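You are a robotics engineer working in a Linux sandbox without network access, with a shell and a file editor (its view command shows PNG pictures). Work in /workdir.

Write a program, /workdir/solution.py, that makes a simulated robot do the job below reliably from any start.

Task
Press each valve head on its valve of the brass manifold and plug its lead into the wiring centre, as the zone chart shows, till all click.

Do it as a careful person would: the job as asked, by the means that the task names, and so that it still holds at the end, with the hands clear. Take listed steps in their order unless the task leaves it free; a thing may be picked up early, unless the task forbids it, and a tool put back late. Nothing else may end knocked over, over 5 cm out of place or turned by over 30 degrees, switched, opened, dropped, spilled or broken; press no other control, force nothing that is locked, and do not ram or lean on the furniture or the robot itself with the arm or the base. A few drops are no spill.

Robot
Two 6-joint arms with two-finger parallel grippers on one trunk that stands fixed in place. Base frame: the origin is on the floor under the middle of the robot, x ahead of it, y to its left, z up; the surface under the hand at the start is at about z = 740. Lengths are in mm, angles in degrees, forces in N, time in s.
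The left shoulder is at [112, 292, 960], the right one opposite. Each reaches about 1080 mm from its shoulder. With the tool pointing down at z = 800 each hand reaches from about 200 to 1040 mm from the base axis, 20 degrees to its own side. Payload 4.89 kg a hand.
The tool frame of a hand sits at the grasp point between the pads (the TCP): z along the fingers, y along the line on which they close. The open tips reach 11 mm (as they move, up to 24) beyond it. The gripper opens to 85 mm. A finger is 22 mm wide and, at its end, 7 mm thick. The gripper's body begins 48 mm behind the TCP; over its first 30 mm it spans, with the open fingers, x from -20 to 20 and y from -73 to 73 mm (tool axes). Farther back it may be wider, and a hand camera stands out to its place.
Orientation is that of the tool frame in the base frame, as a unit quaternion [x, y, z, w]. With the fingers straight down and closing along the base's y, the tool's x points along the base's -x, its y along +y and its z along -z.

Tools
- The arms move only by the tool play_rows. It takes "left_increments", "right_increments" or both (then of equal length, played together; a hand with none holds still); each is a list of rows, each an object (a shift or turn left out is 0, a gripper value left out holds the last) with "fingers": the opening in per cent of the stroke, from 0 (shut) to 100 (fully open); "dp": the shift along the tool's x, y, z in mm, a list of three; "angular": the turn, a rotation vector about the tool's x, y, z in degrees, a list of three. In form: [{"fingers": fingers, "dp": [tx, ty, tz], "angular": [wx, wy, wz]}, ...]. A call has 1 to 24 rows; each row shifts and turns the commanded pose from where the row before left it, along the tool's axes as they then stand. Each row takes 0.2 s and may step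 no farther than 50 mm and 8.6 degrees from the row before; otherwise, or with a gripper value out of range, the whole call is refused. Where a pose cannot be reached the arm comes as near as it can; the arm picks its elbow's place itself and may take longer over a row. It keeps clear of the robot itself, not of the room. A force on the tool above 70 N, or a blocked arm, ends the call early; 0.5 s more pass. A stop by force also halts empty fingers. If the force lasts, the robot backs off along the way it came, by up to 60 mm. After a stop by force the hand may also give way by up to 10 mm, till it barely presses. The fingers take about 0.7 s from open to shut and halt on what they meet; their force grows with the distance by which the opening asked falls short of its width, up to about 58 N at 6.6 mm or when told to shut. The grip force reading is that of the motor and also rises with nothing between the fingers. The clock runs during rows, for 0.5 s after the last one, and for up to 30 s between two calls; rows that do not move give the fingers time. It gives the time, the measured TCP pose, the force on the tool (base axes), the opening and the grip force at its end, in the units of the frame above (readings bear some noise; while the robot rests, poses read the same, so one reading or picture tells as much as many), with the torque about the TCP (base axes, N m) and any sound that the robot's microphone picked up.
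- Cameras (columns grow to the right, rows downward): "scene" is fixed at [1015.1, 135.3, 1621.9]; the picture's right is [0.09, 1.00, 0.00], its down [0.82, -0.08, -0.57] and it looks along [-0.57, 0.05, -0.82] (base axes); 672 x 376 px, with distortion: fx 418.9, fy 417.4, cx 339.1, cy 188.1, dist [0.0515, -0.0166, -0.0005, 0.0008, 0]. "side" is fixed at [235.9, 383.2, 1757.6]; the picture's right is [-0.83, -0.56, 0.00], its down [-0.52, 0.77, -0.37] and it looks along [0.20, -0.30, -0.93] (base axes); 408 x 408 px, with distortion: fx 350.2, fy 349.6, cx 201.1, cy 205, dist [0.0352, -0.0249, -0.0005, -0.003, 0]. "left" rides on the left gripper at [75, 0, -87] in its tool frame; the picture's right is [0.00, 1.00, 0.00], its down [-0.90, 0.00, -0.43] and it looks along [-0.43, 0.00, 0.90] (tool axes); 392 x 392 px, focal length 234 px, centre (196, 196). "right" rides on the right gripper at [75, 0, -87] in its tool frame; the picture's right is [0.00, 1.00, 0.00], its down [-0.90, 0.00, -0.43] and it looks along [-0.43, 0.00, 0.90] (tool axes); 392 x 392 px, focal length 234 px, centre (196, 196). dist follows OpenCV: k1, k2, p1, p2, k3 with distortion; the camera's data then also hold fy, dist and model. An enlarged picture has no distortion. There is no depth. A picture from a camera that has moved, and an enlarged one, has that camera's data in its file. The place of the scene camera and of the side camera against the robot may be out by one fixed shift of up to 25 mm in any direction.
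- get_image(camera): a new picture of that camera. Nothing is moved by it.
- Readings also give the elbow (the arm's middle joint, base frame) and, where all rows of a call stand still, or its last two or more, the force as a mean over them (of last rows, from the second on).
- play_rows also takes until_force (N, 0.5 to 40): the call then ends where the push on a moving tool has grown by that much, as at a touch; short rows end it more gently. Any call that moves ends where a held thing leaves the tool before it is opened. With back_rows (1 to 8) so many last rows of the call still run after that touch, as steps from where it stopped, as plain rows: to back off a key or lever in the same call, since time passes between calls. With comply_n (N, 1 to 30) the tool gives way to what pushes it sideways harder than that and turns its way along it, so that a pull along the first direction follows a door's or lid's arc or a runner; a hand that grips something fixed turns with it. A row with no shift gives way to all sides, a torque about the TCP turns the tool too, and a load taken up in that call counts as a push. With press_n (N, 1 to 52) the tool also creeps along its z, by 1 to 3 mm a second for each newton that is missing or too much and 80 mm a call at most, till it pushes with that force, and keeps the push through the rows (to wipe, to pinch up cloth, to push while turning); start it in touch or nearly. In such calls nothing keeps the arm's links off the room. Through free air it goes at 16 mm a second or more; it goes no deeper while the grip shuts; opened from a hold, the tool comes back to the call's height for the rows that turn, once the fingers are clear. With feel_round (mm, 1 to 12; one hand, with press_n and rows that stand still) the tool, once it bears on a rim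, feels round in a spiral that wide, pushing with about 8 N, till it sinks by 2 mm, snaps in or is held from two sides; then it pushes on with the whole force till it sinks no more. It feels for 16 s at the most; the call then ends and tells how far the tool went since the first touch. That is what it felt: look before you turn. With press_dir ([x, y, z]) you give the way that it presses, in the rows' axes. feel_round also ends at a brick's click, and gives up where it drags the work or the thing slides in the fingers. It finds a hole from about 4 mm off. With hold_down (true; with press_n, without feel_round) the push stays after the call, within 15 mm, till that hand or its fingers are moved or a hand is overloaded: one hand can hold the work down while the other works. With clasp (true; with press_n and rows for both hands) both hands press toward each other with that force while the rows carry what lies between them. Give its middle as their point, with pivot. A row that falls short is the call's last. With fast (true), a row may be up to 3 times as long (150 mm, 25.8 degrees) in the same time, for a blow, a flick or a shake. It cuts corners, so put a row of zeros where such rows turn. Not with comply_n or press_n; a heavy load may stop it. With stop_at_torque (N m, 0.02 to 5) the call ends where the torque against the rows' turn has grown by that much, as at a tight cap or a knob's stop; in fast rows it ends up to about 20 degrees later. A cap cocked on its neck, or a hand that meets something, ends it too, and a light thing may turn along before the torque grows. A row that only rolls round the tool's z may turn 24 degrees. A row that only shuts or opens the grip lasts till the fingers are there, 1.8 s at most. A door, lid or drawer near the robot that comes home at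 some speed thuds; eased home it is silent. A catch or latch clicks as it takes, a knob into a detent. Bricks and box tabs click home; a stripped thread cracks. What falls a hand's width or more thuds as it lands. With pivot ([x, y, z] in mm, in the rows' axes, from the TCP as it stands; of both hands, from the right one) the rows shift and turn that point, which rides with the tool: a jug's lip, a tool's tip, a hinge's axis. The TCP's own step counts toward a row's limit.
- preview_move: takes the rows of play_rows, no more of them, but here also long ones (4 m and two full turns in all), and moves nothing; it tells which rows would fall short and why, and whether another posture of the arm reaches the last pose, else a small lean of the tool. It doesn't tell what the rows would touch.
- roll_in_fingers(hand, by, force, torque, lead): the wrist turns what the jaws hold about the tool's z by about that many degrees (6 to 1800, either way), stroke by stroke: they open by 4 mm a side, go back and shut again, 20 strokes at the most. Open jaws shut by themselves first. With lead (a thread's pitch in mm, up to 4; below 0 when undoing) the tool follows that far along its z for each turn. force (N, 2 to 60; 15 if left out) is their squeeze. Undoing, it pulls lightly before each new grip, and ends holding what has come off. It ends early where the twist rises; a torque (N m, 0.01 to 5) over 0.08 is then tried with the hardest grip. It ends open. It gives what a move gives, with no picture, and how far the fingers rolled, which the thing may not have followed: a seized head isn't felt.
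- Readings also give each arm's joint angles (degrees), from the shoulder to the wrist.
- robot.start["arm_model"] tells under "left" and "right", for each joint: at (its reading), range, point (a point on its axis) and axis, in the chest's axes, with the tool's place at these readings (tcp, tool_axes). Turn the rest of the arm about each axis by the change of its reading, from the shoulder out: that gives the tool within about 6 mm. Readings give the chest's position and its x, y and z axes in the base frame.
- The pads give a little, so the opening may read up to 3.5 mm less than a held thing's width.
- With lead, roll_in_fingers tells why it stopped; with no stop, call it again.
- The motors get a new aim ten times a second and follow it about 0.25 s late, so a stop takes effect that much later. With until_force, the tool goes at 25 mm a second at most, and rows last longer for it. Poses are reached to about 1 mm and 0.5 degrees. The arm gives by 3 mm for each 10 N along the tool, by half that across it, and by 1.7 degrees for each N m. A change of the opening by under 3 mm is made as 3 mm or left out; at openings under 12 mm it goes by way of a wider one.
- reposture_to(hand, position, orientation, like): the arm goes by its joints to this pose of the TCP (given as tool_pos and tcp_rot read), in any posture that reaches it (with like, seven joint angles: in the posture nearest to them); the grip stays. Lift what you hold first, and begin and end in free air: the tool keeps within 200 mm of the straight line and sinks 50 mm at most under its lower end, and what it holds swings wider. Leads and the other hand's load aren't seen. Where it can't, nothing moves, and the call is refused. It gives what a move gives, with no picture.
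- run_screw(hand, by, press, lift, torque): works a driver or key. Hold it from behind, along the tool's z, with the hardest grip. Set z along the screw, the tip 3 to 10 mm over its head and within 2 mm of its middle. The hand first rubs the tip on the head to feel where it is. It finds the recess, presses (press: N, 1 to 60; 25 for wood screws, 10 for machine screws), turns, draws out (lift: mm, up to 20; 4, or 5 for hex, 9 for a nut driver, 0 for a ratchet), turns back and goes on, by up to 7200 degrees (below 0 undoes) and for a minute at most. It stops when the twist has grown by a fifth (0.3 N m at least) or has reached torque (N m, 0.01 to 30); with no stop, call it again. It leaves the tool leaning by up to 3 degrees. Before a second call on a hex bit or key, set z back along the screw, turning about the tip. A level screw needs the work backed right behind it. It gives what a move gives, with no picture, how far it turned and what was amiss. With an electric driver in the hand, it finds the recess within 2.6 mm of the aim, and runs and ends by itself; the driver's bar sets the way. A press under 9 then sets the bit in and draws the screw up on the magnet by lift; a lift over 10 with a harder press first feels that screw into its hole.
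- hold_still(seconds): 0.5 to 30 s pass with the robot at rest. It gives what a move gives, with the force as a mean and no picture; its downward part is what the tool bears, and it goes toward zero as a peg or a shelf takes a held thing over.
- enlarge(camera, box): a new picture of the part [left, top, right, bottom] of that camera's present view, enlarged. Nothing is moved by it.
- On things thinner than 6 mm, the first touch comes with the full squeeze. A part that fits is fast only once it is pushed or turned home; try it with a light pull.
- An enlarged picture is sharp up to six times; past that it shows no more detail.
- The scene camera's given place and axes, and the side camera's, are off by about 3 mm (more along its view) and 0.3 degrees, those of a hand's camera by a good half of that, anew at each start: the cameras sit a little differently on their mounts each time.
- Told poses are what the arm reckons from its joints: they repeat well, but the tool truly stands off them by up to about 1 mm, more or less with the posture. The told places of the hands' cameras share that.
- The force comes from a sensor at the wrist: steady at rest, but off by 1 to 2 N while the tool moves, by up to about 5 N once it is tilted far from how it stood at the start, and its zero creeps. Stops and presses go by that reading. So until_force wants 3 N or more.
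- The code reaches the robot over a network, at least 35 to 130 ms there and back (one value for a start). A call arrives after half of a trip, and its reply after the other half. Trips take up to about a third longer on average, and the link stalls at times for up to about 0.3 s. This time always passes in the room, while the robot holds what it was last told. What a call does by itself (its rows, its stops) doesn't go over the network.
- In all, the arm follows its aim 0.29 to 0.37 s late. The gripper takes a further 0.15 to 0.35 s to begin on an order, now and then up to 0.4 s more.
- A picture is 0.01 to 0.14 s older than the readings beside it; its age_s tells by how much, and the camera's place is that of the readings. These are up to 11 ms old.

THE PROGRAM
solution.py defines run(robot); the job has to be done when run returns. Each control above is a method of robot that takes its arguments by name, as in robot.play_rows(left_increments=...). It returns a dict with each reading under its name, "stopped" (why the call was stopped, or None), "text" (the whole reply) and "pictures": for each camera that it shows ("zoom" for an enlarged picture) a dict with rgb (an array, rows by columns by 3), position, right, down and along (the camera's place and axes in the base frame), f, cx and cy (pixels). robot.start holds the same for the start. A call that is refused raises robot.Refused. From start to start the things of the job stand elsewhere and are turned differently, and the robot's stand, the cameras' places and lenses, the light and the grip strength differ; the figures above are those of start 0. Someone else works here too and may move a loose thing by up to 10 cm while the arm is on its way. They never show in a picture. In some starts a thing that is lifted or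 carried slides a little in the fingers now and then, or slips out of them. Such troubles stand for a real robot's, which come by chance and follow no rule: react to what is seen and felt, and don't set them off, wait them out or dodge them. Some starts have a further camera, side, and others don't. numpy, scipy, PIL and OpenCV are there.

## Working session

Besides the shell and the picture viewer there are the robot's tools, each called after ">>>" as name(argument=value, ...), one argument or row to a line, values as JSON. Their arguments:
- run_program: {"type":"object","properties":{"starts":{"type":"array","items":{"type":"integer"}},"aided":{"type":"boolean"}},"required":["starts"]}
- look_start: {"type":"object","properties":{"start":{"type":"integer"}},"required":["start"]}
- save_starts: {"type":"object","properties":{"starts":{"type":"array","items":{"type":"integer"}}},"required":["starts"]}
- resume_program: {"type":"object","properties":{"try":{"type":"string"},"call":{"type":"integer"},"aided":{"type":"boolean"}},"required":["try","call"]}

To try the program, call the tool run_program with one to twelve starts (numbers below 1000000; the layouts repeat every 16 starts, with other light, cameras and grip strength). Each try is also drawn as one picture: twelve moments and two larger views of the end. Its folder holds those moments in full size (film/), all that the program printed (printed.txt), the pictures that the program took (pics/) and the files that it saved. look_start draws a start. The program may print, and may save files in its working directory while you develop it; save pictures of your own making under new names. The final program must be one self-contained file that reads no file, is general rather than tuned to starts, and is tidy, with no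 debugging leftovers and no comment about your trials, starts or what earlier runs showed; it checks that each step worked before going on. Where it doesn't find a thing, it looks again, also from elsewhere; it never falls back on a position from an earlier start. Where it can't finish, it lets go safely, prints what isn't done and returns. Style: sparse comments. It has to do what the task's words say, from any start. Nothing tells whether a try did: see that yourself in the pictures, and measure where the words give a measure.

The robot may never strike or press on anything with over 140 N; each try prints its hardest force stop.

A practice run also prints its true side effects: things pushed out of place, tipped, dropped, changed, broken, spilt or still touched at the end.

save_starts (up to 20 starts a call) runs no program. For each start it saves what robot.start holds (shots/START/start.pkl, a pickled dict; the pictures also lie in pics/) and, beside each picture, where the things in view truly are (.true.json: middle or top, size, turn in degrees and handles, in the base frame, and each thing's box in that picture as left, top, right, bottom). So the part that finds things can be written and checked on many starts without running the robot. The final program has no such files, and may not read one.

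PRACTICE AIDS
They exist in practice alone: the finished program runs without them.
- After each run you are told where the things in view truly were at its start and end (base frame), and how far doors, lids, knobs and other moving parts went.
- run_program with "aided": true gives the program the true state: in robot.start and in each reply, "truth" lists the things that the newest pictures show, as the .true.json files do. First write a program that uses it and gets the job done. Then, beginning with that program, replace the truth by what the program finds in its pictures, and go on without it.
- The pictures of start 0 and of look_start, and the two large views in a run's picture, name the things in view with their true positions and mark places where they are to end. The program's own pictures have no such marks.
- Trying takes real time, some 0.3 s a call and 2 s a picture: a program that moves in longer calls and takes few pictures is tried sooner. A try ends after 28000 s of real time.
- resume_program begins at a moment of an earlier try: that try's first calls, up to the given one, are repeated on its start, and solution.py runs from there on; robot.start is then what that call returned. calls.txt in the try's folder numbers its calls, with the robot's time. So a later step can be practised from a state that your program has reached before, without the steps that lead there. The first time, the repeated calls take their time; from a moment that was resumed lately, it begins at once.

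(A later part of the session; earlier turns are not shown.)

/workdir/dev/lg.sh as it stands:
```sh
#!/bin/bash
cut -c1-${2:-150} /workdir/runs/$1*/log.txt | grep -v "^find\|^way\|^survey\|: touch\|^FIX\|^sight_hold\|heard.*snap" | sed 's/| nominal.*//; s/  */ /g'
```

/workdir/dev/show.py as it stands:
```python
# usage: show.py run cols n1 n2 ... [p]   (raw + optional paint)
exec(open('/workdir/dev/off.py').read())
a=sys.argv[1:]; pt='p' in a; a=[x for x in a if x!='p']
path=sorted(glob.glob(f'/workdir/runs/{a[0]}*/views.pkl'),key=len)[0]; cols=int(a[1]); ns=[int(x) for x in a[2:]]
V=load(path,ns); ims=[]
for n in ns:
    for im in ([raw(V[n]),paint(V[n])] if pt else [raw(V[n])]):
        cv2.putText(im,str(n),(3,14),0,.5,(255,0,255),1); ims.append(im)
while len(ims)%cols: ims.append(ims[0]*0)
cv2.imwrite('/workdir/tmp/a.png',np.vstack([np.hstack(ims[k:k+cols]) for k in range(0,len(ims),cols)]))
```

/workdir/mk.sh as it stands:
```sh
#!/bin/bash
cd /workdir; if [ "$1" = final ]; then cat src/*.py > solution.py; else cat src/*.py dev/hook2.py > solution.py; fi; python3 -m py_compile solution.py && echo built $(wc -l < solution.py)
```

```bash
cd /workdir; dev/lg.sh 028 200; grep "^survey" runs/028*/log.txt | cut -c8-20 | tr '\n' ' '
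```

```text
__init__ @0 v0 [674.2, 199.4, 740.0, 648.9, -149.5, 740.0, 909.4, 16.1, 879.0, 337.9500000000007, 0.11, 0.1, -4.99, 4.2]
======== @14 v4 head blue
run @25 v7 [558.1 -6.7 785. ] left fit cost 12 open 61 tilt 0->0 goal [674.3 168.4 856. ]
press @51 v9 1 off [-0.8 0.3 -1.2] F [-9.3 4.1 20.2] 
======== @69 v13 head green
run @79 v16 [465.4 108.2 769.7] right stand cost 106 open 61 tilt 40->50 goal [468. 75. 766.]
run @106 v21 [470. 73.8 785. ] left fit cost 7 open 61 tilt 0->0 goal [674. 292.4 856. ]
press @132 v23 1 off [1.3 0.4 0.2] F [-2.6 3.6 24. ] 
======== @150 v27 plug red
run @161 v30 [504.1 -71.3 772.1] left fit cost 13 open 34 tilt 30->30 goal [634.8 -74.5 784.4]
press @187 v32 1 off [ 1.3 -1. -0.2] F [-26.5 -1.1 1.6] 
======== @205 v36 plug yellow
run @216 v39 [572.6 178.5 789.5] left tow cost 150 open 18 tilt 0->0 goal [421.5 50.6 785. ]
grip @220 v39 w 2.4 z 785.1 
======== @239 v43 plug yellow
SETBACK @259 v49 there is no room to grasp the yellow plug
======== @272 v53 plug yellow
run @285 v59 [571.6 124.1 774.4] left lay cost 155 open 37 tilt 25->0 goal [478. 75. 748.]
run @315 v67 [472.5 68.5 772.1] left fit cost 14 open 34 tilt 30->30 goal [ 634.9 -124.5 784.4]
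press @341 v69 1 off [ 1.6 -1.1 0. ] F [-22.7 -0.9 1.5] 
======== @360 v73 plug blue
run @371 v76 [576.6 71.7 780.4] left lay cost 127 open 37 tilt 19->0 goal [508. -65. 748.]
run @397 v81 [508.6 -23.1 772.1] left fit cost 113 open 34 tilt 30->30 goal [ 635. -224.5 784.4]
SETBACK @408 v82 the blue plug slipped
======== @421 v86 plug blue
run @435 v92 [558.2 -43.8 768.6] left tow cost 128 open 18 tilt 0->0 goal [ 550.8 -227.4 785. ]
grip @439 v92 w 2.0 z 764.6 
======== @458 v96 plug blue
run @472 v102 [547.3 -54. 773.3] left fit cost 156 open 34 tilt 32->20 goal [ 635. -224.5 784.4]
SETBACK @486 v103 the blue plug is held back
======== @499 v107 plug blue
run @512 v113 [528.1 -38.3 766.5] right tow cost 177 open 18 tilt 0->0 goal [ 551.4 -203.3 785. ]
SETBACK @519 v113 something is in the way of the blue lead
======== @533 v117 plug blue
run @546 v123 [536.8 -57. 771.6] left fit cost 188 open 34 tilt 12->12 goal [ 635. -224.5 784.4]
SETBACK @556 v124 the fingers did not close cleanly on the blue plug
======== @570 v128 head blue
run @582 v131 [674.3 168.4 875. ] left fit cost 70 open 52 tilt 0->0 goal [674.3 168.4 856. ]
 heard @588 pop [-1. 0.6 -1.1]
dangling @589 v132 [array([ 674.3, 168.7, 1010. ]), array([ 502.5, 435. , 1380. ]), array([ 502.5, 435. , 1260. ]), array([ 584.1, 168.5, 1010. ])] 
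press @614 v133 1 off [ 0.7 0.2 -0.2] F [-3.3 5.7 26.3] 
inspect @633 v137 fitted 6 
======== @647 v141 plug blue
run @661 v147 [492.9 325. 779.2] left lay cost 155 open 46 tilt 16->0 goal [518. 35. 748.]
run @690 v155 [507.9 43.1 776.2] left fit cost 139 open 25 tilt 11->20 goal [ 635. -224.5 784.4]
press @716 v157 1 off [ 0.6 -1.5 0.4] F [-24.9 2.8 2.7] 
======== @735 v161 plug green
run @747 v164 [546.6 19.9 774.4] left lay cost 100 open 46 tilt 25->0 goal [528. 15. 748.]
run @773 v169 [534. 15.3 771. ] left fit cost 31 open 34 tilt 43->30 goal [ 634.9 -174.5 784.4]
press @795 v171 1 off [-4.6 -1.3 0.9] F [-23. 0.3 3.9] 
inspect @814 v175 fitted 8 
calls 816 views 175
@14 v4 gh [47 @69 v13 gh [4 @150 v27 gp [ @205 v36 gp [ @239 v43 gp [ @272 v53 gp [ @360 v73 gp [ @421 v86 gp [ @458 v96 gp [ @499 v107 gp  @533 v117 gp  @570 v128 bh  @647 v141 gp  @735 v161 gp  
```

```bash
cd /workdir; python3 dev/show.py 028 4 8 24 70 81 83 93 104 125 132 138 139 158
```

```text
(no output)
```

View /workdir/tmp/a.png

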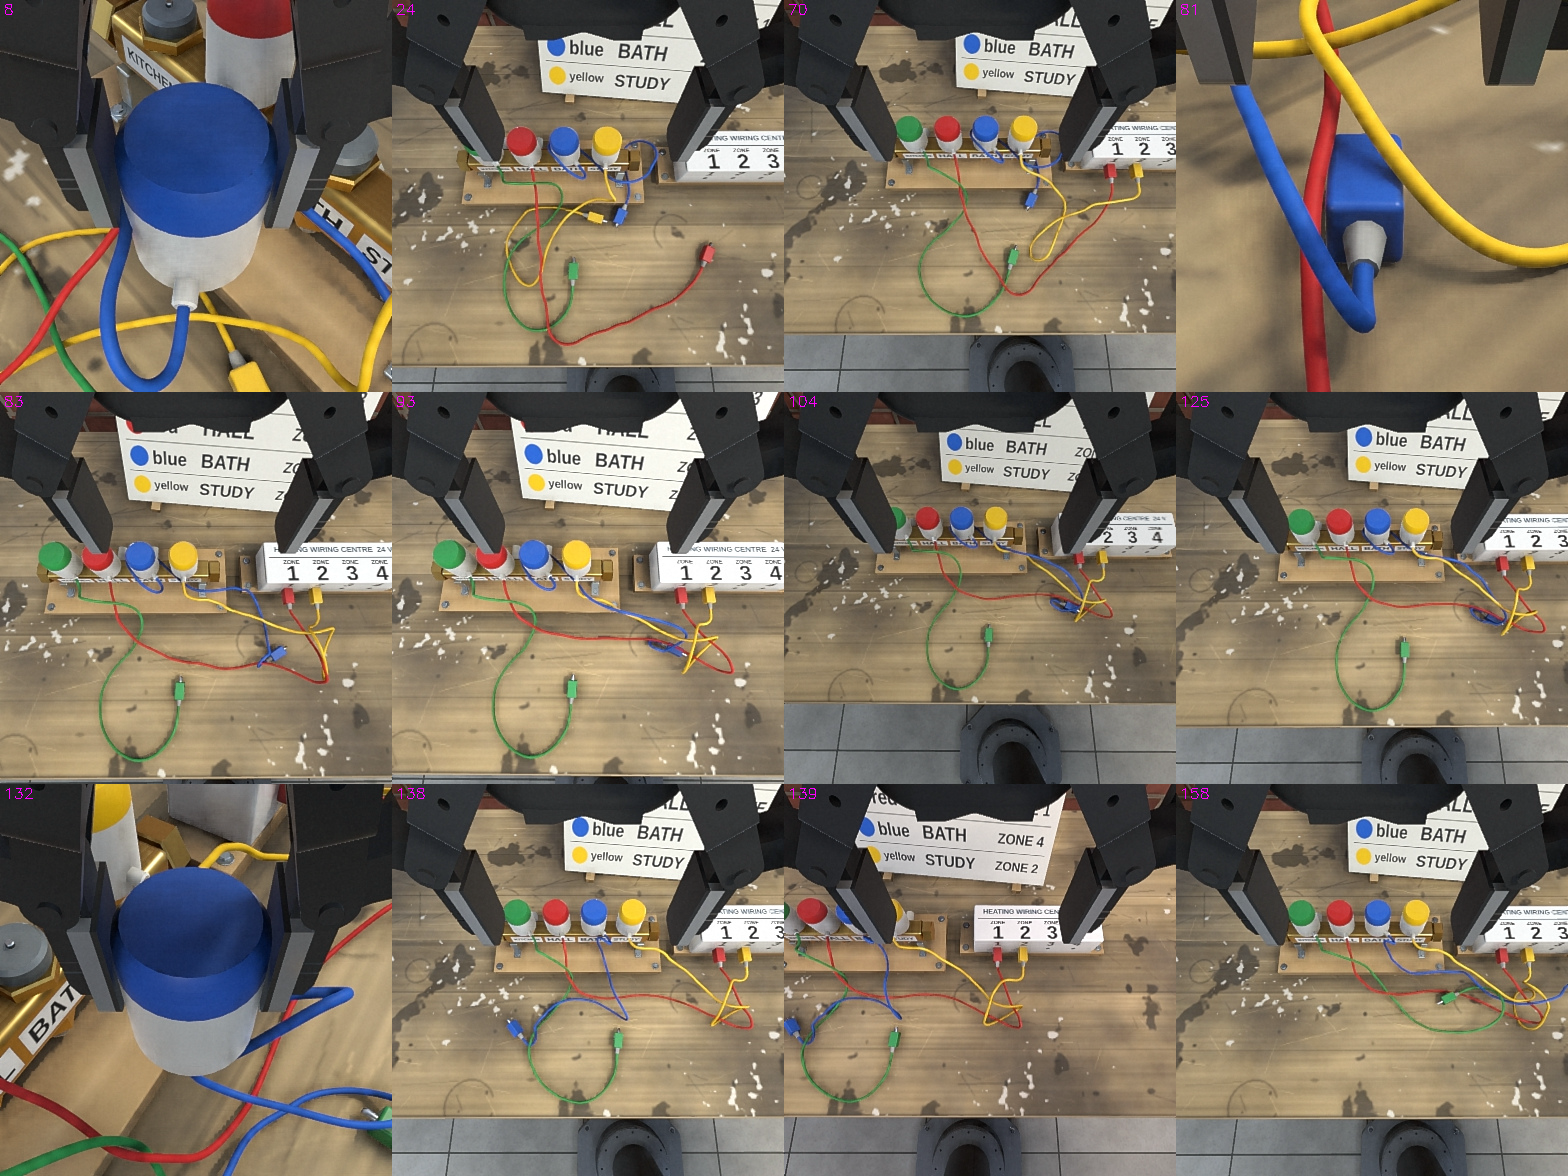

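```bash
cd /workdir; python3 dev/resume.py 024_start66 "yh rh gh bh" "s.unheard = 3; s.inspect(); s.rounds.update({('plug', c): 24 for c in COLOURS})"
```

```text
built 2064
```

>>> resume_program(
  try="024_start66",
  call=560,
)

```text
start 66: the program ran to its end; ended at 1442 s after 266 calls; force stops 0; side effects: none; picture: runs/029_start66/film.png
truly, at the start (base frame, mm): green valve lead middle [382.0, 115.0, 752.0]; green valve head middle [464.0, 34.0, 761.0], turned -88.0 degrees; green zone plug middle [458.0, 135.0, 748.0], turned 180.0 degrees; red valve lead middle [533.0, -258.0, 745.0]; red valve head middle [602.0, -151.0, 761.0], turned 12.0 degrees; red zone plug middle [552.0, -76.0, 748.0], turned 8.0 degrees; blue valve lead middle [498.0, -131.0, 746.0]; blue valve head middle [560.0, 8.0, 761.0], turned -40.0 degrees; blue zone plug middle [467.0, -58.0, 748.0], turned -5.0 degrees; yellow valve lead middle [499.0, 212.0, 745.0]; yellow valve head middle [386.0, 49.0, 761.0], turned -15.0 degrees; yellow zone plug middle [583.0, 121.0, 748.0], turned 174.0 degrees; zone chart middle [905.0, 17.0, 876.0], turned -96.0 degrees
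truly, at the end (base frame, mm): green valve lead middle [513.0, 239.0, 771.0]; green valve head middle [675.0, 293.0, 856.0], turned -58.0 degrees; green zone plug middle [490.0, 161.0, 748.0], turned 89.0 degrees; red valve lead middle [511.0, 176.0, 774.0]; red valve head middle [675.0, 231.0, 856.0], turned -74.0 degrees; red zone plug middle [518.0, -62.0, 748.0], turned -172.0 degrees; blue valve lead middle [543.0, 133.0, 781.0]; blue valve head middle [675.0, 169.0, 856.0], turned -58.0 degrees; blue zone plug middle [511.0, 273.0, 751.0], turned -166.0 degrees; yellow valve lead middle [561.0, 208.0, 763.0]; yellow valve head middle [675.0, 107.0, 856.0], turned -91.0 degrees; yellow zone plug middle [556.0, 170.0, 748.0], turned 142.0 degrees
Trying again: the blue head sprang back
Not done: the green plug, the red plug, the blue plug, the yellow plug.
```

```bash
cd /workdir; dev/lg.sh 029 200; grep "heard" runs/029*/log.txt
```

```text
__init__ @0 v0 [674.2, 199.4, 740.0, 648.9, -149.5, 740.0, 909.4, 16.1, 879.0, 337.9500000000007, 0.11, 0.1, -4.99, 4.2]
inspect @6 v2 fitted 0 
======== @20 v6 head yellow
run @32 v9 [674.4 106.4 875. ] left fit cost 5 open 61 tilt 0->0 goal [674.4 106.4 856. ]
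press @49 v10 0 off [ 0.3 -0.2 -0.2] F [-7. 5.3 45.5] 
======== @67 v14 head red
run @79 v17 [674.1 230.4 875. ] left fit cost 5 open 61 tilt 0->0 goal [674.1 230.4 856. ]
press @95 v18 0 off [ 0.9 0.2 -0.2] F [-6. 2.6 42.8] 
======== @114 v22 head blue
run @125 v25 [674.3 168.4 875. ] left fit cost 11 open 61 tilt 0->0 goal [674.3 168.4 856. ]
press @138 v26 1 off [ 0.3 0.8 -1.2] F [-6.5 3.8 27.8] 
 heard @139 pop [ 1.3 -3.5 2.6]
SETBACK @143 v26 the blue head sprang back
inspect @149 v28 fitted 2 
======== @162 v32 head green
run @173 v35 [674. 292.4 875. ] left fit cost 5 open 61 tilt 0->0 goal [674. 292.4 856. ]
press @189 v36 0 off [ 1.2 0. -0.1] F [-7.6 0.1 43.7] 
======== @207 v40 head blue
run @221 v46 [674.3 168.4 875. ] left fit cost 55 open 52 tilt 0->0 goal [674.3 168.4 856. ]
dangling @228 v47 [array([ 674.2, 168.4, 1010. ]), array([ 502.5, 435. , 1380. ]), array([ 502.5, 435. , 1260. ]), array([ 584.2, 168.2, 1010. ])] 
press @253 v48 1 off [ 0.2 1. -0.8] F [-8.5 4.9 25.5] 
inspect @264 v50 fitted 4 
calls 266 views 50
   heard @138 snap [-6.5  3.8 27.8]
   heard @139 pop [ 1.3 -3.5  2.6]
   heard @253 snap [-8.5  4.9 25.5]
```

```bash
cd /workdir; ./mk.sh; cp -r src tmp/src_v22
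```

```text
built 2064
```

>>> run_program(
  starts=[81,82,84,85,86,87,88,89,90,91,92,93],
)

```text
start 81: the program ran to its end; ended at 2896 s after 1349 calls; force stops 0; side effects: none; picture: runs/030_start81/film.png
truly, at the start (base frame, mm): green valve lead middle [612.0, 32.0, 753.0]; green valve head middle [674.0, -91.0, 761.0], turned -166.0 degrees; green zone plug middle [513.0, 106.0, 748.0], turned 180.0 degrees; red valve lead middle [511.0, -119.0, 744.0]; red valve head middle [446.0, 53.0, 761.0], turned 176.0 degrees; red zone plug middle [545.0, -64.0, 748.0], turned -11.0 degrees; blue valve lead middle [477.0, -260.0, 744.0]; blue valve head middle [425.0, -75.0, 761.0], turned -85.0 degrees; blue zone plug middle [499.0, -114.0, 748.0], turned -6.0 degrees; yellow valve lead middle [628.0, 304.0, 743.0]; yellow valve head middle [572.0, 138.0, 766.0], turned 170.0 degrees; yellow zone plug middle [624.0, 138.0, 748.0], turned 170.0 degrees; zone chart middle [926.0, -59.0, 876.0], turned -91.0 degrees
truly, at the end (base frame, mm): green valve lead middle [629.0, -9.0, 793.0]; green valve head middle [725.0, 243.0, 856.0], turned -58.0 degrees; green zone plug middle [686.0, -225.0, 784.0], turned -90.0 degrees; red valve lead middle [615.0, 12.0, 779.0]; red valve head middle [725.0, 181.0, 856.0], turned -76.0 degrees; red zone plug middle [686.0, -125.0, 784.0], turned 90.0 degrees; blue valve lead middle [607.0, -86.0, 778.0]; blue valve head middle [725.0, 119.0, 856.0], turned -57.0 degrees; blue zone plug middle [686.0, -275.0, 784.0], turned 89.0 degrees; yellow valve lead middle [587.0, -60.0, 781.0]; yellow valve head middle [725.0, 57.0, 856.0], turned -103.0 degrees; yellow zone plug middle [686.0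, -175.0, 784.0], turned -139.0 degrees
Trying again: the red plug is held back
Trying again: the red plug is held back
Trying again: the fingers did not close cleanly on the yellow plug
Trying again: the red plug is held back
Trying again: the red plug is no longer where it was
Trying again: the fingers did not close cleanly on the red plug
Trying again: the green plug is held back
Trying again: the green plug is held back
All heads and plugs have clicked home.

start 82: the program ran to its end; ended at 2251 s after 1095 calls; force stops 0; side effects: none; picture: runs/030_start82/film.png
truly, at the start (base frame, mm): green valve lead middle [382.0, 115.0, 752.0]; green valve head middle [464.0, 34.0, 761.0], turned -88.0 degrees; green zone plug middle [458.0, 135.0, 748.0], turned 180.0 degrees; red valve lead middle [533.0, -258.0, 745.0]; red valve head middle [602.0, -151.0, 761.0], turned 12.0 degrees; red zone plug middle [552.0, -76.0, 748.0], turned 8.0 degrees; blue valve lead middle [498.0, -131.0, 746.0]; blue valve head middle [560.0, 8.0, 761.0], turned -40.0 degrees; blue zone plug middle [467.0, -58.0, 748.0], turned -5.0 degrees; yellow valve lead middle [499.0, 212.0, 745.0]; yellow valve head middle [386.0, 49.0, 761.0], turned -15.0 degrees; yellow zone plug middle [583.0, 121.0, 748.0], turned 174.0 degrees
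truly, at the end (base frame, mm): green valve lead middle [565.0, 42.0, 785.0]; green valve head middle [675.0, 293.0, 856.0], turned -52.0 degrees; green zone plug middle [636.0, -175.0, 784.0], turned -90.0 degrees; red valve lead middle [513.0, 76.0, 772.0]; red valve head middle [675.0, 231.0, 856.0], turned -75.0 degrees; red zone plug middle [636.0, -75.0, 783.0], turned -90.0 degrees; blue valve lead middle [572.0, -81.0, 797.0]; blue valve head middle [675.0, 169.0, 856.0], turned -62.0 degrees; blue zone plug middle [635.0, -225.0, 784.0], turned 113.0 degrees; yellow valve lead middle [553.0, -66.0, 778.0]; yellow valve head middle [675.0, 107.0, 856.0], turned -108.0 degrees; yellow zone plug middle [635.0, -125.0, 783.0], turned -138.0 degrees
Trying again: the yellow head slipped
Trying again: the yellow head slipped
Trying again: the blue plug is held back
Trying again: the blue plug does not go home
Trying again: something is in the way of the green plug
All heads and plugs have clicked home.

start 84: the program ran to its end; ended at 1352 s after 668 calls; force stops 0; side effects: none; picture: runs/030_start84/film.png
truly, at the start (base frame, mm): green valve lead middle [495.0, 274.0, 743.0]; green valve head middle [380.0, 142.0, 766.0], turned 147.0 degrees; green zone plug middle [428.0, 122.0, 748.0], turned 147.0 degrees; red valve lead middle [449.0, -174.0, 744.0]; red valve head middle [573.0, -92.0, 761.0], turned 92.0 degrees; red zone plug middle [510.0, -134.0, 748.0], turned 0.0 degrees; blue valve lead middle [307.0, -97.0, 727.0]; blue valve head middle [422.0, -74.0, 761.0], turned -103.0 degrees; blue zone plug middle [389.0, -142.0, 748.0], turned -17.0 degrees; yellow valve lead middle [559.0, 130.0, 770.0]; yellow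 valve head middle [496.0, -21.0, 762.0], turned 4.0 degrees; yellow zone plug middle [505.0, 64.0, 748.0], turned -177.0 degrees; zone chart middle [809.0, -104.0, 876.0], turned -98.0 degrees
truly, at the end (base frame, mm): green valve lead middle [524.0, -46.0, 790.0]; green valve head middle [625.0, 193.0, 856.0], turned -64.0 degrees; green zone plug middle [586.0, -275.0, 784.0], turned -90.0 degrees; red valve lead middle [481.0, -55.0, 775.0]; red valve head middle [625.0, 131.0, 856.0], turned -76.0 degrees; red zone plug middle [586.0, -175.0, 784.0], turned -90.0 degrees; blue valve lead middle [482.0, -133.0, 772.0]; blue valve head middle [625.0, 69.0, 856.0], turned -61.0 degrees; blue zone plug middle [586.0, -325.0, 784.0], turned -90.0 degrees; yellow valve lead middle [495.0, -102.0, 772.0]; yellow valve head middle [625.0, 7.0, 856.0], turned -91.0 degrees; yellow zone plug middle [585.0, -225.0, 784.0], turned -90.0 degrees
All heads and plugs have clicked home.

start 85: the program ran to its end; ended at 1682 s after 816 calls; force stops 0; side effects: none; picture: runs/030_start85/film.png
truly, at the start (base frame, mm): green valve lead middle [395.0, 187.0, 748.0]; green valve head middle [418.0, 14.0, 761.0], turned -163.0 degrees; green zone plug middle [429.0, 94.0, 748.0], turned -176.0 degrees; red valve lead middle [435.0, -158.0, 745.0]; red valve head middle [503.0, -51.0, 761.0], turned 96.0 degrees; red zone plug middle [523.0, -128.0, 748.0], turned 20.0 degrees; blue valve lead middle [361.0, -231.0, 744.0]; blue valve head middle [328.0, -55.0, 761.0], turned -119.0 degrees; blue zone plug middle [425.0, -72.0, 748.0], turned -19.0 degrees; yellow valve lead middle [441.0, 221.0, 745.0]; yellow valve head middle [316.0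, 67.0, 761.0], turned 75.0 degrees; yellow zone plug middle [519.0, 56.0, 748.0], turned 160.0 degrees; zone chart middle [835.0, -35.0, 876.0], turned -84.0 degrees
truly, at the end (base frame, mm): green valve lead middle [579.0, -39.0, 816.0]; green valve head middle [625.0, 243.0, 856.0], turned -58.0 degrees; green zone plug middle [583.0, -225.0, 783.0], turned -90.0 degrees; red valve lead middle [482.0, 21.0, 764.0]; red valve head middle [625.0, 181.0, 856.0], turned -76.0 degrees; red zone plug middle [586.0, -125.0, 784.0], turned -90.0 degrees; blue valve lead middle [546.0, -127.0, 818.0]; blue valve head middle [625.0, 119.0, 856.0], turned -58.0 degrees; blue zone plug middle [585.0, -275.0, 785.0], turned -91.0 degrees; yellow valve lead middle [535.0, -144.0, 804.0]; yellow valve head middle [625.0, 57.0, 856.0], turned -87.0 degrees; yellow zone plug middle [585.0, -175.0, 783.0], turned -89.0 degrees
Trying again: a lead lies between the blue plug and its socket
Trying again: something is in the way of the blue lead
All heads and plugs have clicked home.

start 86: the program ran to its end; ended at 1765 s after 850 calls; force stops 0; side effects: none; picture: runs/030_start86/film.png
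truly, at the start (base frame, mm): green valve lead middle [394.0, 168.0, 746.0]; green valve head middle [344.0, 11.0, 761.0], turned -13.0 degrees; green zone plug middle [421.0, 63.0, 748.0], turned 173.0 degrees; red valve lead middle [474.0, -195.0, 744.0]; red valve head middle [424.0, -24.0, 761.0], turned -179.0 degrees; red zone plug middle [500.0, -128.0, 748.0], turned -7.0 degrees; blue valve lead middle [381.0, -274.0, 744.0]; blue valve head middle [364.0, -90.0, 761.0], turned -87.0 degrees; blue zone plug middle [419.0, -128.0, 748.0], turned -14.0 degrees; yellow valve lead middle [498.0, 185.0, 745.0]; yellow valve head middle [494.0, 1.0, 762.0], turned 9.0 degrees; yellow zone plug middle [493.0, 90.0, 748.0], turned -177.0 degrees
truly, at the end (base frame, mm): green valve lead middle [513.0, -56.0, 773.0]; green valve head middle [625.0, 193.0, 856.0], turned -53.0 degrees; green zone plug middle [586.0, -275.0, 784.0], turned 90.0 degrees; red valve lead middle [581.0, -64.0, 821.0]; red valve head middle [625.0, 131.0, 856.0], turned -73.0 degrees; red zone plug middle [583.0, -175.0, 785.0], turned 125.0 degrees; blue valve lead middle [561.0, -145.0, 785.0]; blue valve head middle [625.0, 69.0, 856.0], turned -60.0 degrees; blue zone plug middle [586.0, -324.0, 784.0], turned -93.0 degrees; yellow valve lead middle [542.0, -146.0, 777.0]; yellow valve head middle [625.0, 7.0, 856.0], turned -91.0 degrees; yellow zone plug middle [586.0, -225.0, 784.0], turned -90.0 degrees
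Trying again: the green head is held back
All heads and plugs have clicked home.

start 87: the program ran to its end; ended at 1308 s after 659 calls; force stops 0; side effects: none; picture: runs/030_start87/film.png
truly, at the start (base frame, mm): green valve lead middle [456.0, 159.0, 746.0]; green valve head middle [314.0, 43.0, 761.0], turned -2.0 degrees; green zone plug middle [406.0, 27.0, 748.0], turned -180.0 degrees; red valve lead middle [500.0, -334.0, 744.0]; red valve head middle [534.0, -145.0, 761.0], turned -108.0 degrees; red zone plug middle [550.0, -206.0, 748.0], turned -7.0 degrees; blue valve lead middle [305.0, -233.0, 722.0]; blue valve head middle [424.0, -104.0, 761.0], turned 153.0 degrees; blue zone plug middle [408.0, -195.0, 748.0], turned -5.0 degrees; yellow valve lead middle [406.0, 180.0, 743.0]; yellow valve head middle [472.0, 18.0, 766.0], turned -149.0 degrees; yellow zone plug middle [512.0, 52.0, 748.0], turned -149.0 degrees; zone chart middle [855.0, -61.0, 876.0], turned -102.0 degrees
truly, at the end (base frame, mm): green valve lead middle [511.0, -36.0, 795.0]; green valve head middle [625.0, 193.0, 856.0], turned -57.0 degrees; green zone plug middle [586.0, -275.0, 784.0], turned -90.0 degrees; red valve lead middle [495.0, -57.0, 772.0]; red valve head middle [625.0, 131.0, 856.0], turned -76.0 degrees; red zone plug middle [586.0, -175.0, 784.0], turned -90.0 degrees; blue valve lead middle [481.0, -130.0, 774.0]; blue valve head middle [625.0, 69.0, 856.0], turned -76.0 degrees; blue zone plug middle [586.0, -325.0, 784.0], turned -90.0 degrees; yellow valve lead middle [478.0, -89.0, 767.0]; yellow valve head middle [625.0, 7.0, 856.0], turned -87.0 degrees; yellow zone plug middle [586.0, -225.0, 784.0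], turned -91.0 degrees
All heads and plugs have clicked home.

start 88: the program ran to its end; ended at 1958 s after 965 calls; force stops 0; side effects: none; picture: runs/030_start88/film.png
truly, at the start (base frame, mm): green valve lead middle [442.0, 55.0, 747.0]; green valve head middle [562.0, -112.0, 761.0], turned -137.0 degrees; green zone plug middle [408.0, 134.0, 748.0], turned 180.0 degrees; red valve lead middle [475.0, -96.0, 744.0]; red valve head middle [564.0, 6.0, 761.0], turned 100.0 degrees; red zone plug middle [510.0, -34.0, 748.0], turned 0.0 degrees; blue valve lead middle [295.0, -54.0, 709.0]; blue valve head middle [390.0, 44.0, 761.0], turned -77.0 degrees; blue zone plug middle [402.0, -126.0, 748.0], turned -25.0 degrees; yellow valve lead middle [483.0, 333.0, 745.0]; yellow valve head middle [320.0, 227.0, 762.0], turned 29.0 degrees; yellow zone plug middle [508.0, 147.0, 748.0], turned 174.0 degrees
truly, at the end (base frame, mm): green valve lead middle [519.0, 50.0, 777.0]; green valve head middle [625.0, 293.0, 856.0], turned -73.0 degrees; green zone plug middle [586.0, -175.0, 784.0], turned 90.0 degrees; red valve lead middle [509.0, 20.0, 768.0]; red valve head middle [625.0, 231.0, 856.0], turned -73.0 degrees; red zone plug middle [586.0, -75.0, 784.0], turned -90.0 degrees; blue valve lead middle [496.0, -52.0, 770.0]; blue valve head middle [625.0, 169.0, 856.0], turned -58.0 degrees; blue zone plug middle [586.0, -225.0, 784.0], turned -89.0 degrees; yellow valve lead middle [518.0, 48.0, 765.0]; yellow valve head middle [625.0, 107.0, 856.0], turned -90.0 degrees; yellow zone plug middle [585.0, -125.0, 784.0], turned 89.0 degrees
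Trying again: the yellow plug does not come to rest as it should
All heads and plugs have clicked home.

start 89: the program ran to its end; ended at 129 s after 83 calls; force stops 0; side effects: none; picture: runs/030_start89/film.png
truly, at the start (base frame, mm): green valve lead middle [388.0, 351.0, 744.0]; green valve head middle [317.0, 198.0, 761.0], turned -4.0 degrees; green zone plug middle [396.0, 218.0, 748.0], turned 179.0 degrees; red valve lead middle [354.0, -37.0, 742.0]; red valve head middle [395.0, 50.0, 761.0], turned 99.0 degrees; red zone plug middle [510.0, -34.0, 748.0], turned 0.0 degrees; blue valve lead middle [334.0, -122.0, 740.0]; blue valve head middle [456.0, 14.0, 761.0], turned 165.0 degrees; blue zone plug middle [408.0, -34.0, 748.0], turned 0.0 degrees; yellow valve lead middle [491.0, 294.0, 743.0]; yellow valve head middle [447.0, 134.0, 766.0], turned 159.0 degrees; yellow zone plug middle [499.0, 124.0, 748.0], turned 159.0 degrees; zone chart middle [808.0, -36.0, 876.0], turned -94.0 degrees
truly, at the end (base frame, mm): green valve lead middle [388.0, 351.0, 744.0]; green valve head middle [317.0, 198.0, 761.0], turned -4.0 degrees; green zone plug middle [396.0, 218.0, 748.0], turned 179.0 degrees; red valve lead middle [354.0, -37.0, 742.0]; red valve head middle [395.0, 50.0, 761.0], turned 99.0 degrees; red zone plug middle [510.0, -34.0, 748.0], turned 0.0 degrees; blue valve lead middle [334.0, -122.0, 740.0]; blue valve head middle [456.0, 14.0, 761.0], turned 165.0 degrees; blue zone plug middle [408.0, -34.0, 748.0], turned 0.0 degrees; yellow valve lead middle [491.0, 294.0, 743.0]; yellow valve head middle [447.0, 134.0, 766.0], turned 159.0 degrees; yellow zone plug middle [499.0, 124.0, 748.0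], turned 159.0 degrees
Giving up: the manifold is not to be seen
Not done: all of it.

start 90: the program ran to its end; ended at 1615 s after 713 calls; force stops 0; side effects: none; picture: runs/030_start90/film.png
truly, at the start (base frame, mm): green valve lead middle [266.0, 173.0, 744.0]; green valve head middle [339.0, 26.0, 761.0], turned 12.0 degrees; green zone plug middle [327.0, 126.0, 748.0], turned 169.0 degrees; red valve lead middle [383.0, -245.0, 744.0]; red valve head middle [472.0, -129.0, 761.0], turned 171.0 degrees; red zone plug middle [410.0, -84.0, 748.0], turned 0.0 degrees; blue valve lead middle [358.0, -125.0, 751.0]; blue valve head middle [237.0, -66.0, 761.0], turned 59.0 degrees; blue zone plug middle [317.0, -111.0, 748.0], turned -2.0 degrees; yellow valve lead middle [331.0, 212.0, 747.0]; yellow valve head middle [248.0, 56.0, 762.0], turned 173.0 degrees; yellow zone plug middle [394.0, 162.0, 748.0], turned -162.0 degrees; zone chart middle [691.0, 0.0, 876.0], turned -91.0 degrees
truly, at the end (base frame, mm): green valve lead middle [426.0, 1.0, 799.0]; green valve head middle [525.0, 243.0, 856.0], turned -54.0 degrees; green zone plug middle [486.0, -225.0, 784.0], turned -90.0 degrees; red valve lead middle [371.0, 39.0, 763.0]; red valve head middle [525.0, 181.0, 856.0], turned -75.0 degrees; red zone plug middle [486.0, -125.0, 784.0], turned -90.0 degrees; blue valve lead middle [409.0, -114.0, 779.0]; blue valve head middle [525.0, 119.0, 856.0], turned -57.0 degrees; blue zone plug middle [486.0, -275.0, 784.0], turned -90.0 degrees; yellow valve lead middle [401.0, -55.0, 776.0]; yellow valve head middle [525.0, 57.0, 856.0], turned -89.0 degrees; yellow zone plug middle [486.0, -175.0, 784.0], turned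 -91.0 degrees
All heads and plugs have clicked home.

start 91: the program ran to its end; ended at 2442 s after 1148 calls; force stops 0; side effects: none; picture: runs/030_start91/film.png
truly, at the start (base frame, mm): green valve lead middle [455.0, 118.0, 745.0]; green valve head middle [373.0, 2.0, 761.0], turned 109.0 degrees; green zone plug middle [414.0, 79.0, 748.0], turned -169.0 degrees; red valve lead middle [484.0, -303.0, 746.0]; red valve head middle [573.0, -150.0, 761.0], turned 167.0 degrees; red zone plug middle [510.0, -184.0, 748.0], turned 0.0 degrees; blue valve lead middle [417.0, -238.0, 745.0]; blue valve head middle [407.0, -83.0, 762.0], turned -50.0 degrees; blue zone plug middle [357.0, -101.0, 748.0], turned -1.0 degrees; yellow valve lead middle [562.0, 83.0, 757.0]; yellow valve head middle [490.0, -7.0, 761.0], turned -94.0 degrees; yellow zone plug middle [502.0, 60.0, 748.0], turned 169.0 degrees; zone chart middle [854.0, 25.0, 876.0], turned -104.0 degrees
truly, at the end (base frame, mm): green valve lead middle [519.0, -116.0, 781.0]; green valve head middle [625.0, 143.0, 856.0], turned -54.0 degrees; green zone plug middle [585.0, -325.0, 785.0], turned -90.0 degrees; red valve lead middle [523.0, -102.0, 779.0]; red valve head middle [625.0, 81.0, 856.0], turned -80.0 degrees; red zone plug middle [584.0, -225.0, 783.0], turned -91.0 degrees; blue valve lead middle [511.0, -185.0, 787.0]; blue valve head middle [625.0, 19.0, 856.0], turned -58.0 degrees; blue zone plug middle [586.0, -375.0, 784.0], turned 90.0 degrees; yellow valve lead middle [525.0, -113.0, 783.0]; yellow valve head middle [625.0, -43.0, 856.0], turned -89.0 degrees; yellow zone plug middle [585.0, -275.0, 784.0], turned 88.0 degrees
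Trying again: the red head is held back
Trying again: the blue plug is held back
Trying again: the blue plug is held back
Trying again: the blue plug is no longer where it was
Trying again: the blue plug is no longer where it was
All heads and plugs have clicked home.

start 92: the program ran to its end; ended at 1405 s after 704 calls; force stops 0; side effects: none; picture: runs/030_start92/film.png
truly, at the start (base frame, mm): green valve lead middle [304.0, 111.0, 711.0]; green valve head middle [331.0, 20.0, 762.0], turned -147.0 degrees; green zone plug middle [413.0, 44.0, 748.0], turned -175.0 degrees; red valve lead middle [456.0, -243.0, 744.0]; red valve head middle [523.0, -122.0, 761.0], turned 122.0 degrees; red zone plug middle [477.0, -154.0, 748.0], turned 13.0 degrees; blue valve lead middle [363.0, -246.0, 744.0]; blue valve head middle [355.0, -72.0, 761.0], turned 135.0 degrees; blue zone plug middle [403.0, -134.0, 748.0], turned -7.0 degrees; yellow valve lead middle [571.0, 83.0, 762.0]; yellow valve head middle [502.0, 31.0, 761.0], turned -90.0 degrees; yellow zone plug middle [499.0, 105.0, 748.0], turned 170.0 degrees; zone chart middle [849.0, 22.0, 876.0], turned -90.0 degrees
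truly, at the end (base frame, mm): green valve lead middle [516.0, -53.0, 790.0]; green valve head middle [625.0, 193.0, 856.0], turned -56.0 degrees; green zone plug middle [586.0, -275.0, 784.0], turned -90.0 degrees; red valve lead middle [484.0, -56.0, 765.0]; red valve head middle [625.0, 131.0, 856.0], turned -75.0 degrees; red zone plug middle [586.0, -175.0, 784.0], turned -90.0 degrees; blue valve lead middle [485.0, -127.0, 769.0]; blue valve head middle [625.0, 69.0, 856.0], turned -59.0 degrees; blue zone plug middle [586.0, -325.0, 784.0], turned -90.0 degrees; yellow valve lead middle [514.0, -79.0, 773.0]; yellow valve head middle [625.0, 7.0, 856.0], turned -92.0 degrees; yellow zone plug middle [586.0, -225.0, 784.0], turned -90.0 degrees
All heads and plugs have clicked home.

start 93: the program ran to its end; ended at 1869 s after 906 calls; force stops 0; side effects: none; picture: runs/030_start93/film.png
truly, at the start (base frame, mm): green valve lead middle [348.0, 390.0, 743.0]; green valve head middle [363.0, 215.0, 766.0], turned -167.0 degrees; green zone plug middle [411.0, 236.0, 748.0], turned -167.0 degrees; red valve lead middle [550.0, 46.0, 765.0]; red valve head middle [563.0, -65.0, 762.0], turned 52.0 degrees; red zone plug middle [510.0, -34.0, 748.0], turned 0.0 degrees; blue valve lead middle [297.0, -110.0, 710.0]; blue valve head middle [407.0, 9.0, 761.0], turned -30.0 degrees; blue zone plug middle [421.0, -96.0, 748.0], turned -33.0 degrees; yellow valve lead middle [526.0, 243.0, 748.0]; yellow valve head middle [509.0, 64.0, 761.0], turned -158.0 degrees; yellow zone plug middle [469.0, 124.0, 748.0], turned -164.0 degrees; zone chart middle [801.0, -33.0, 876.0], turned -88.0 degrees
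truly, at the end (base frame, mm): green valve lead middle [530.0, 51.0, 788.0]; green valve head middle [625.0, 293.0, 856.0], turned -58.0 degrees; green zone plug middle [586.0, -175.0, 784.0], turned -90.0 degrees; red valve lead middle [527.0, 66.0, 773.0]; red valve head middle [625.0, 231.0, 856.0], turned -77.0 degrees; red zone plug middle [585.0, -75.0, 785.0], turned 127.0 degrees; blue valve lead middle [482.0, -34.0, 772.0]; blue valve head middle [625.0, 169.0, 856.0], turned -57.0 degrees; blue zone plug middle [586.0, -225.0, 784.0], turned -90.0 degrees; yellow valve lead middle [525.0, 0.0, 763.0]; yellow valve head middle [625.0, 107.0, 856.0], turned -89.0 degrees; yellow zone plug middle [586.0, -125.0, 784.0], turned -90.0 degrees
Trying again: something is in the way of the red plug
Trying again: the red plug is held back
Trying again: the fingers did not close cleanly on the red plug
All heads and plugs have clicked home.
```

```bash
cd /workdir; cat runs/030_start89/log.txt | cut -c1-250; cat dev/off.py; python3 dev/show.py 030_start89 4 0 1 2 3 4 5 p
```

```text
find_fixtures @21 v6 SETBACK the manifold is not to be seen
find_fixtures @41 v12 SETBACK the manifold is not to be seen
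find_fixtures @62 v18 SETBACK the manifold is not to be seen
find_fixtures @82 v24 SETBACK the manifold is not to be seen
__init__ @82 v24 SETBACK the manifold is not to be seen
calls 83 views 24
FIX {'right': ([0.0, 0.0, 0.0, 0.0, 0.0, 0.0], [1.0208790302276611, 1.002485990524292, 0.9761062860488892]), 'left': ([0.0, 0.0, 0.0, 0.0, 0.0, 0.0], [1.1238560676574707, 1.011843204498291, 0.8641284704208374])}
import pickle,glob,sys,time
for f in sorted(glob.glob('/workdir/src/[a-y]_*.py')): exec(compile(open(f).read(),f,'exec'))
np.set_printoptions(precision=1,suppress=True,linewidth=200)
class FakeArm:
    def __init__(s): s.camera_fix=np.zeros(6); s.white=np.ones(3)
def mk(v,arms):
    a=arms[v['side']]; a.pose=v['pose']; a.width=v['width']; w=View(v['pic'],a); w.tag=v['tag']; w.side=v['side']; return w
def dataset(s,cal=True):
    V,T,_=pickle.load(open(f'/workdir/runs/007_start{s}/views.pkl','rb'))
    arms={k:FakeArm() for k in('left','right')}
    for k,g in(('left',1),('right',-1)):
        arms[k].white=white_point([mk(v,arms) for v in V if v['side']==k and v['tag'] in('over','cal')])
        if cal: arms[k].camera_fix=calibrate([mk(v,arms) for v in V if v['side']==k and v['tag']=='cal'],np.array([450,g*130,740.]))
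    return [mk(v,arms) for v in V],T,arms
def paint(v):
    s=v.shades; out=np.zeros(v.rgb.shape,'f4')
    for k,c in dict(green=(0,1,0),red=(0,0,1),blue=(1,.3,0),yellow=(0,1,1),white=(.7,.7,.7)).items(): out+=s[k][...,None]*np.array(c,'f4')
    out=out*(.4+.6*v.clear[...,None]); out[...,0]+=.25*(1-v.clear)
    return (np.clip(out,0,1)*255).astype('u1')[::-1,::-1].copy()
def raw(v): return (v.rgb[::-1,::-1,::-1]*255).astype('u1').copy()
def load(path,only=None):
    V=pickle.load(open(path,'rb')); out=[]
    for n,v in enumerate(V):
        if only is not None and not (only(v) if callable(only) else n in only): out.append(None); continue
        if 'jpg' in v['pic']: v['pic']['rgb']=cv2.imdecode(v['pic']['jpg'],1)
        a=FakeArm(); a.pose=v['pose']; a.width=v['width']; a.camera_fix=v['fix']; a.white=v['white']
        w=View(v['pic'],a); w.tag=v['tag']; w.side=v['side']; w.truth=v.get('truth'); w.n=n; w.call=v.get('call'); out.append(w)
    return out
MAN={0:(625,250),1:(725,150),2:(675,200),3:(675,150),4:(625,100),5:(625,150),6:(625,100),7:(625,100),8:(625,200),9:(625,200),10:(525,150),11:(625,50),12:(625,100)}
def tname(kind,colour): return f'{colour} valve head' if kind=='head' else f'{colour} zone plug'
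def draw(v,things):
    im=(v.rgb[:,:,::-1]*255).astype('u1').copy(); k=2; im=cv2.resize(im,None,fx=k,fy=k,interpolation=cv2.INTER_CUBIC)
    for t in things:
        if t is None: continue
        P=lambda x:np.round((v.project(x)+.5)*k-.5).astype('i4')
        cv2.polylines(im,[cv2.convexHull(P(t.hull()))],True,(255,0,255),1)
        cv2.line(im,tuple(P(t.p).tolist()),tuple(P(t.p+t.axis*35).tolist()),(255,255,0),1)
        if t.kind=='head':
            b=t.p+t.axis*STUB_LEVEL; cv2.line(im,tuple(P(b+t.R[:,0]*21).tolist()),tuple(P(b+t.R[:,0]*42).tolist()),(0,0,0),2)
    return im[::-1,::-1]
```

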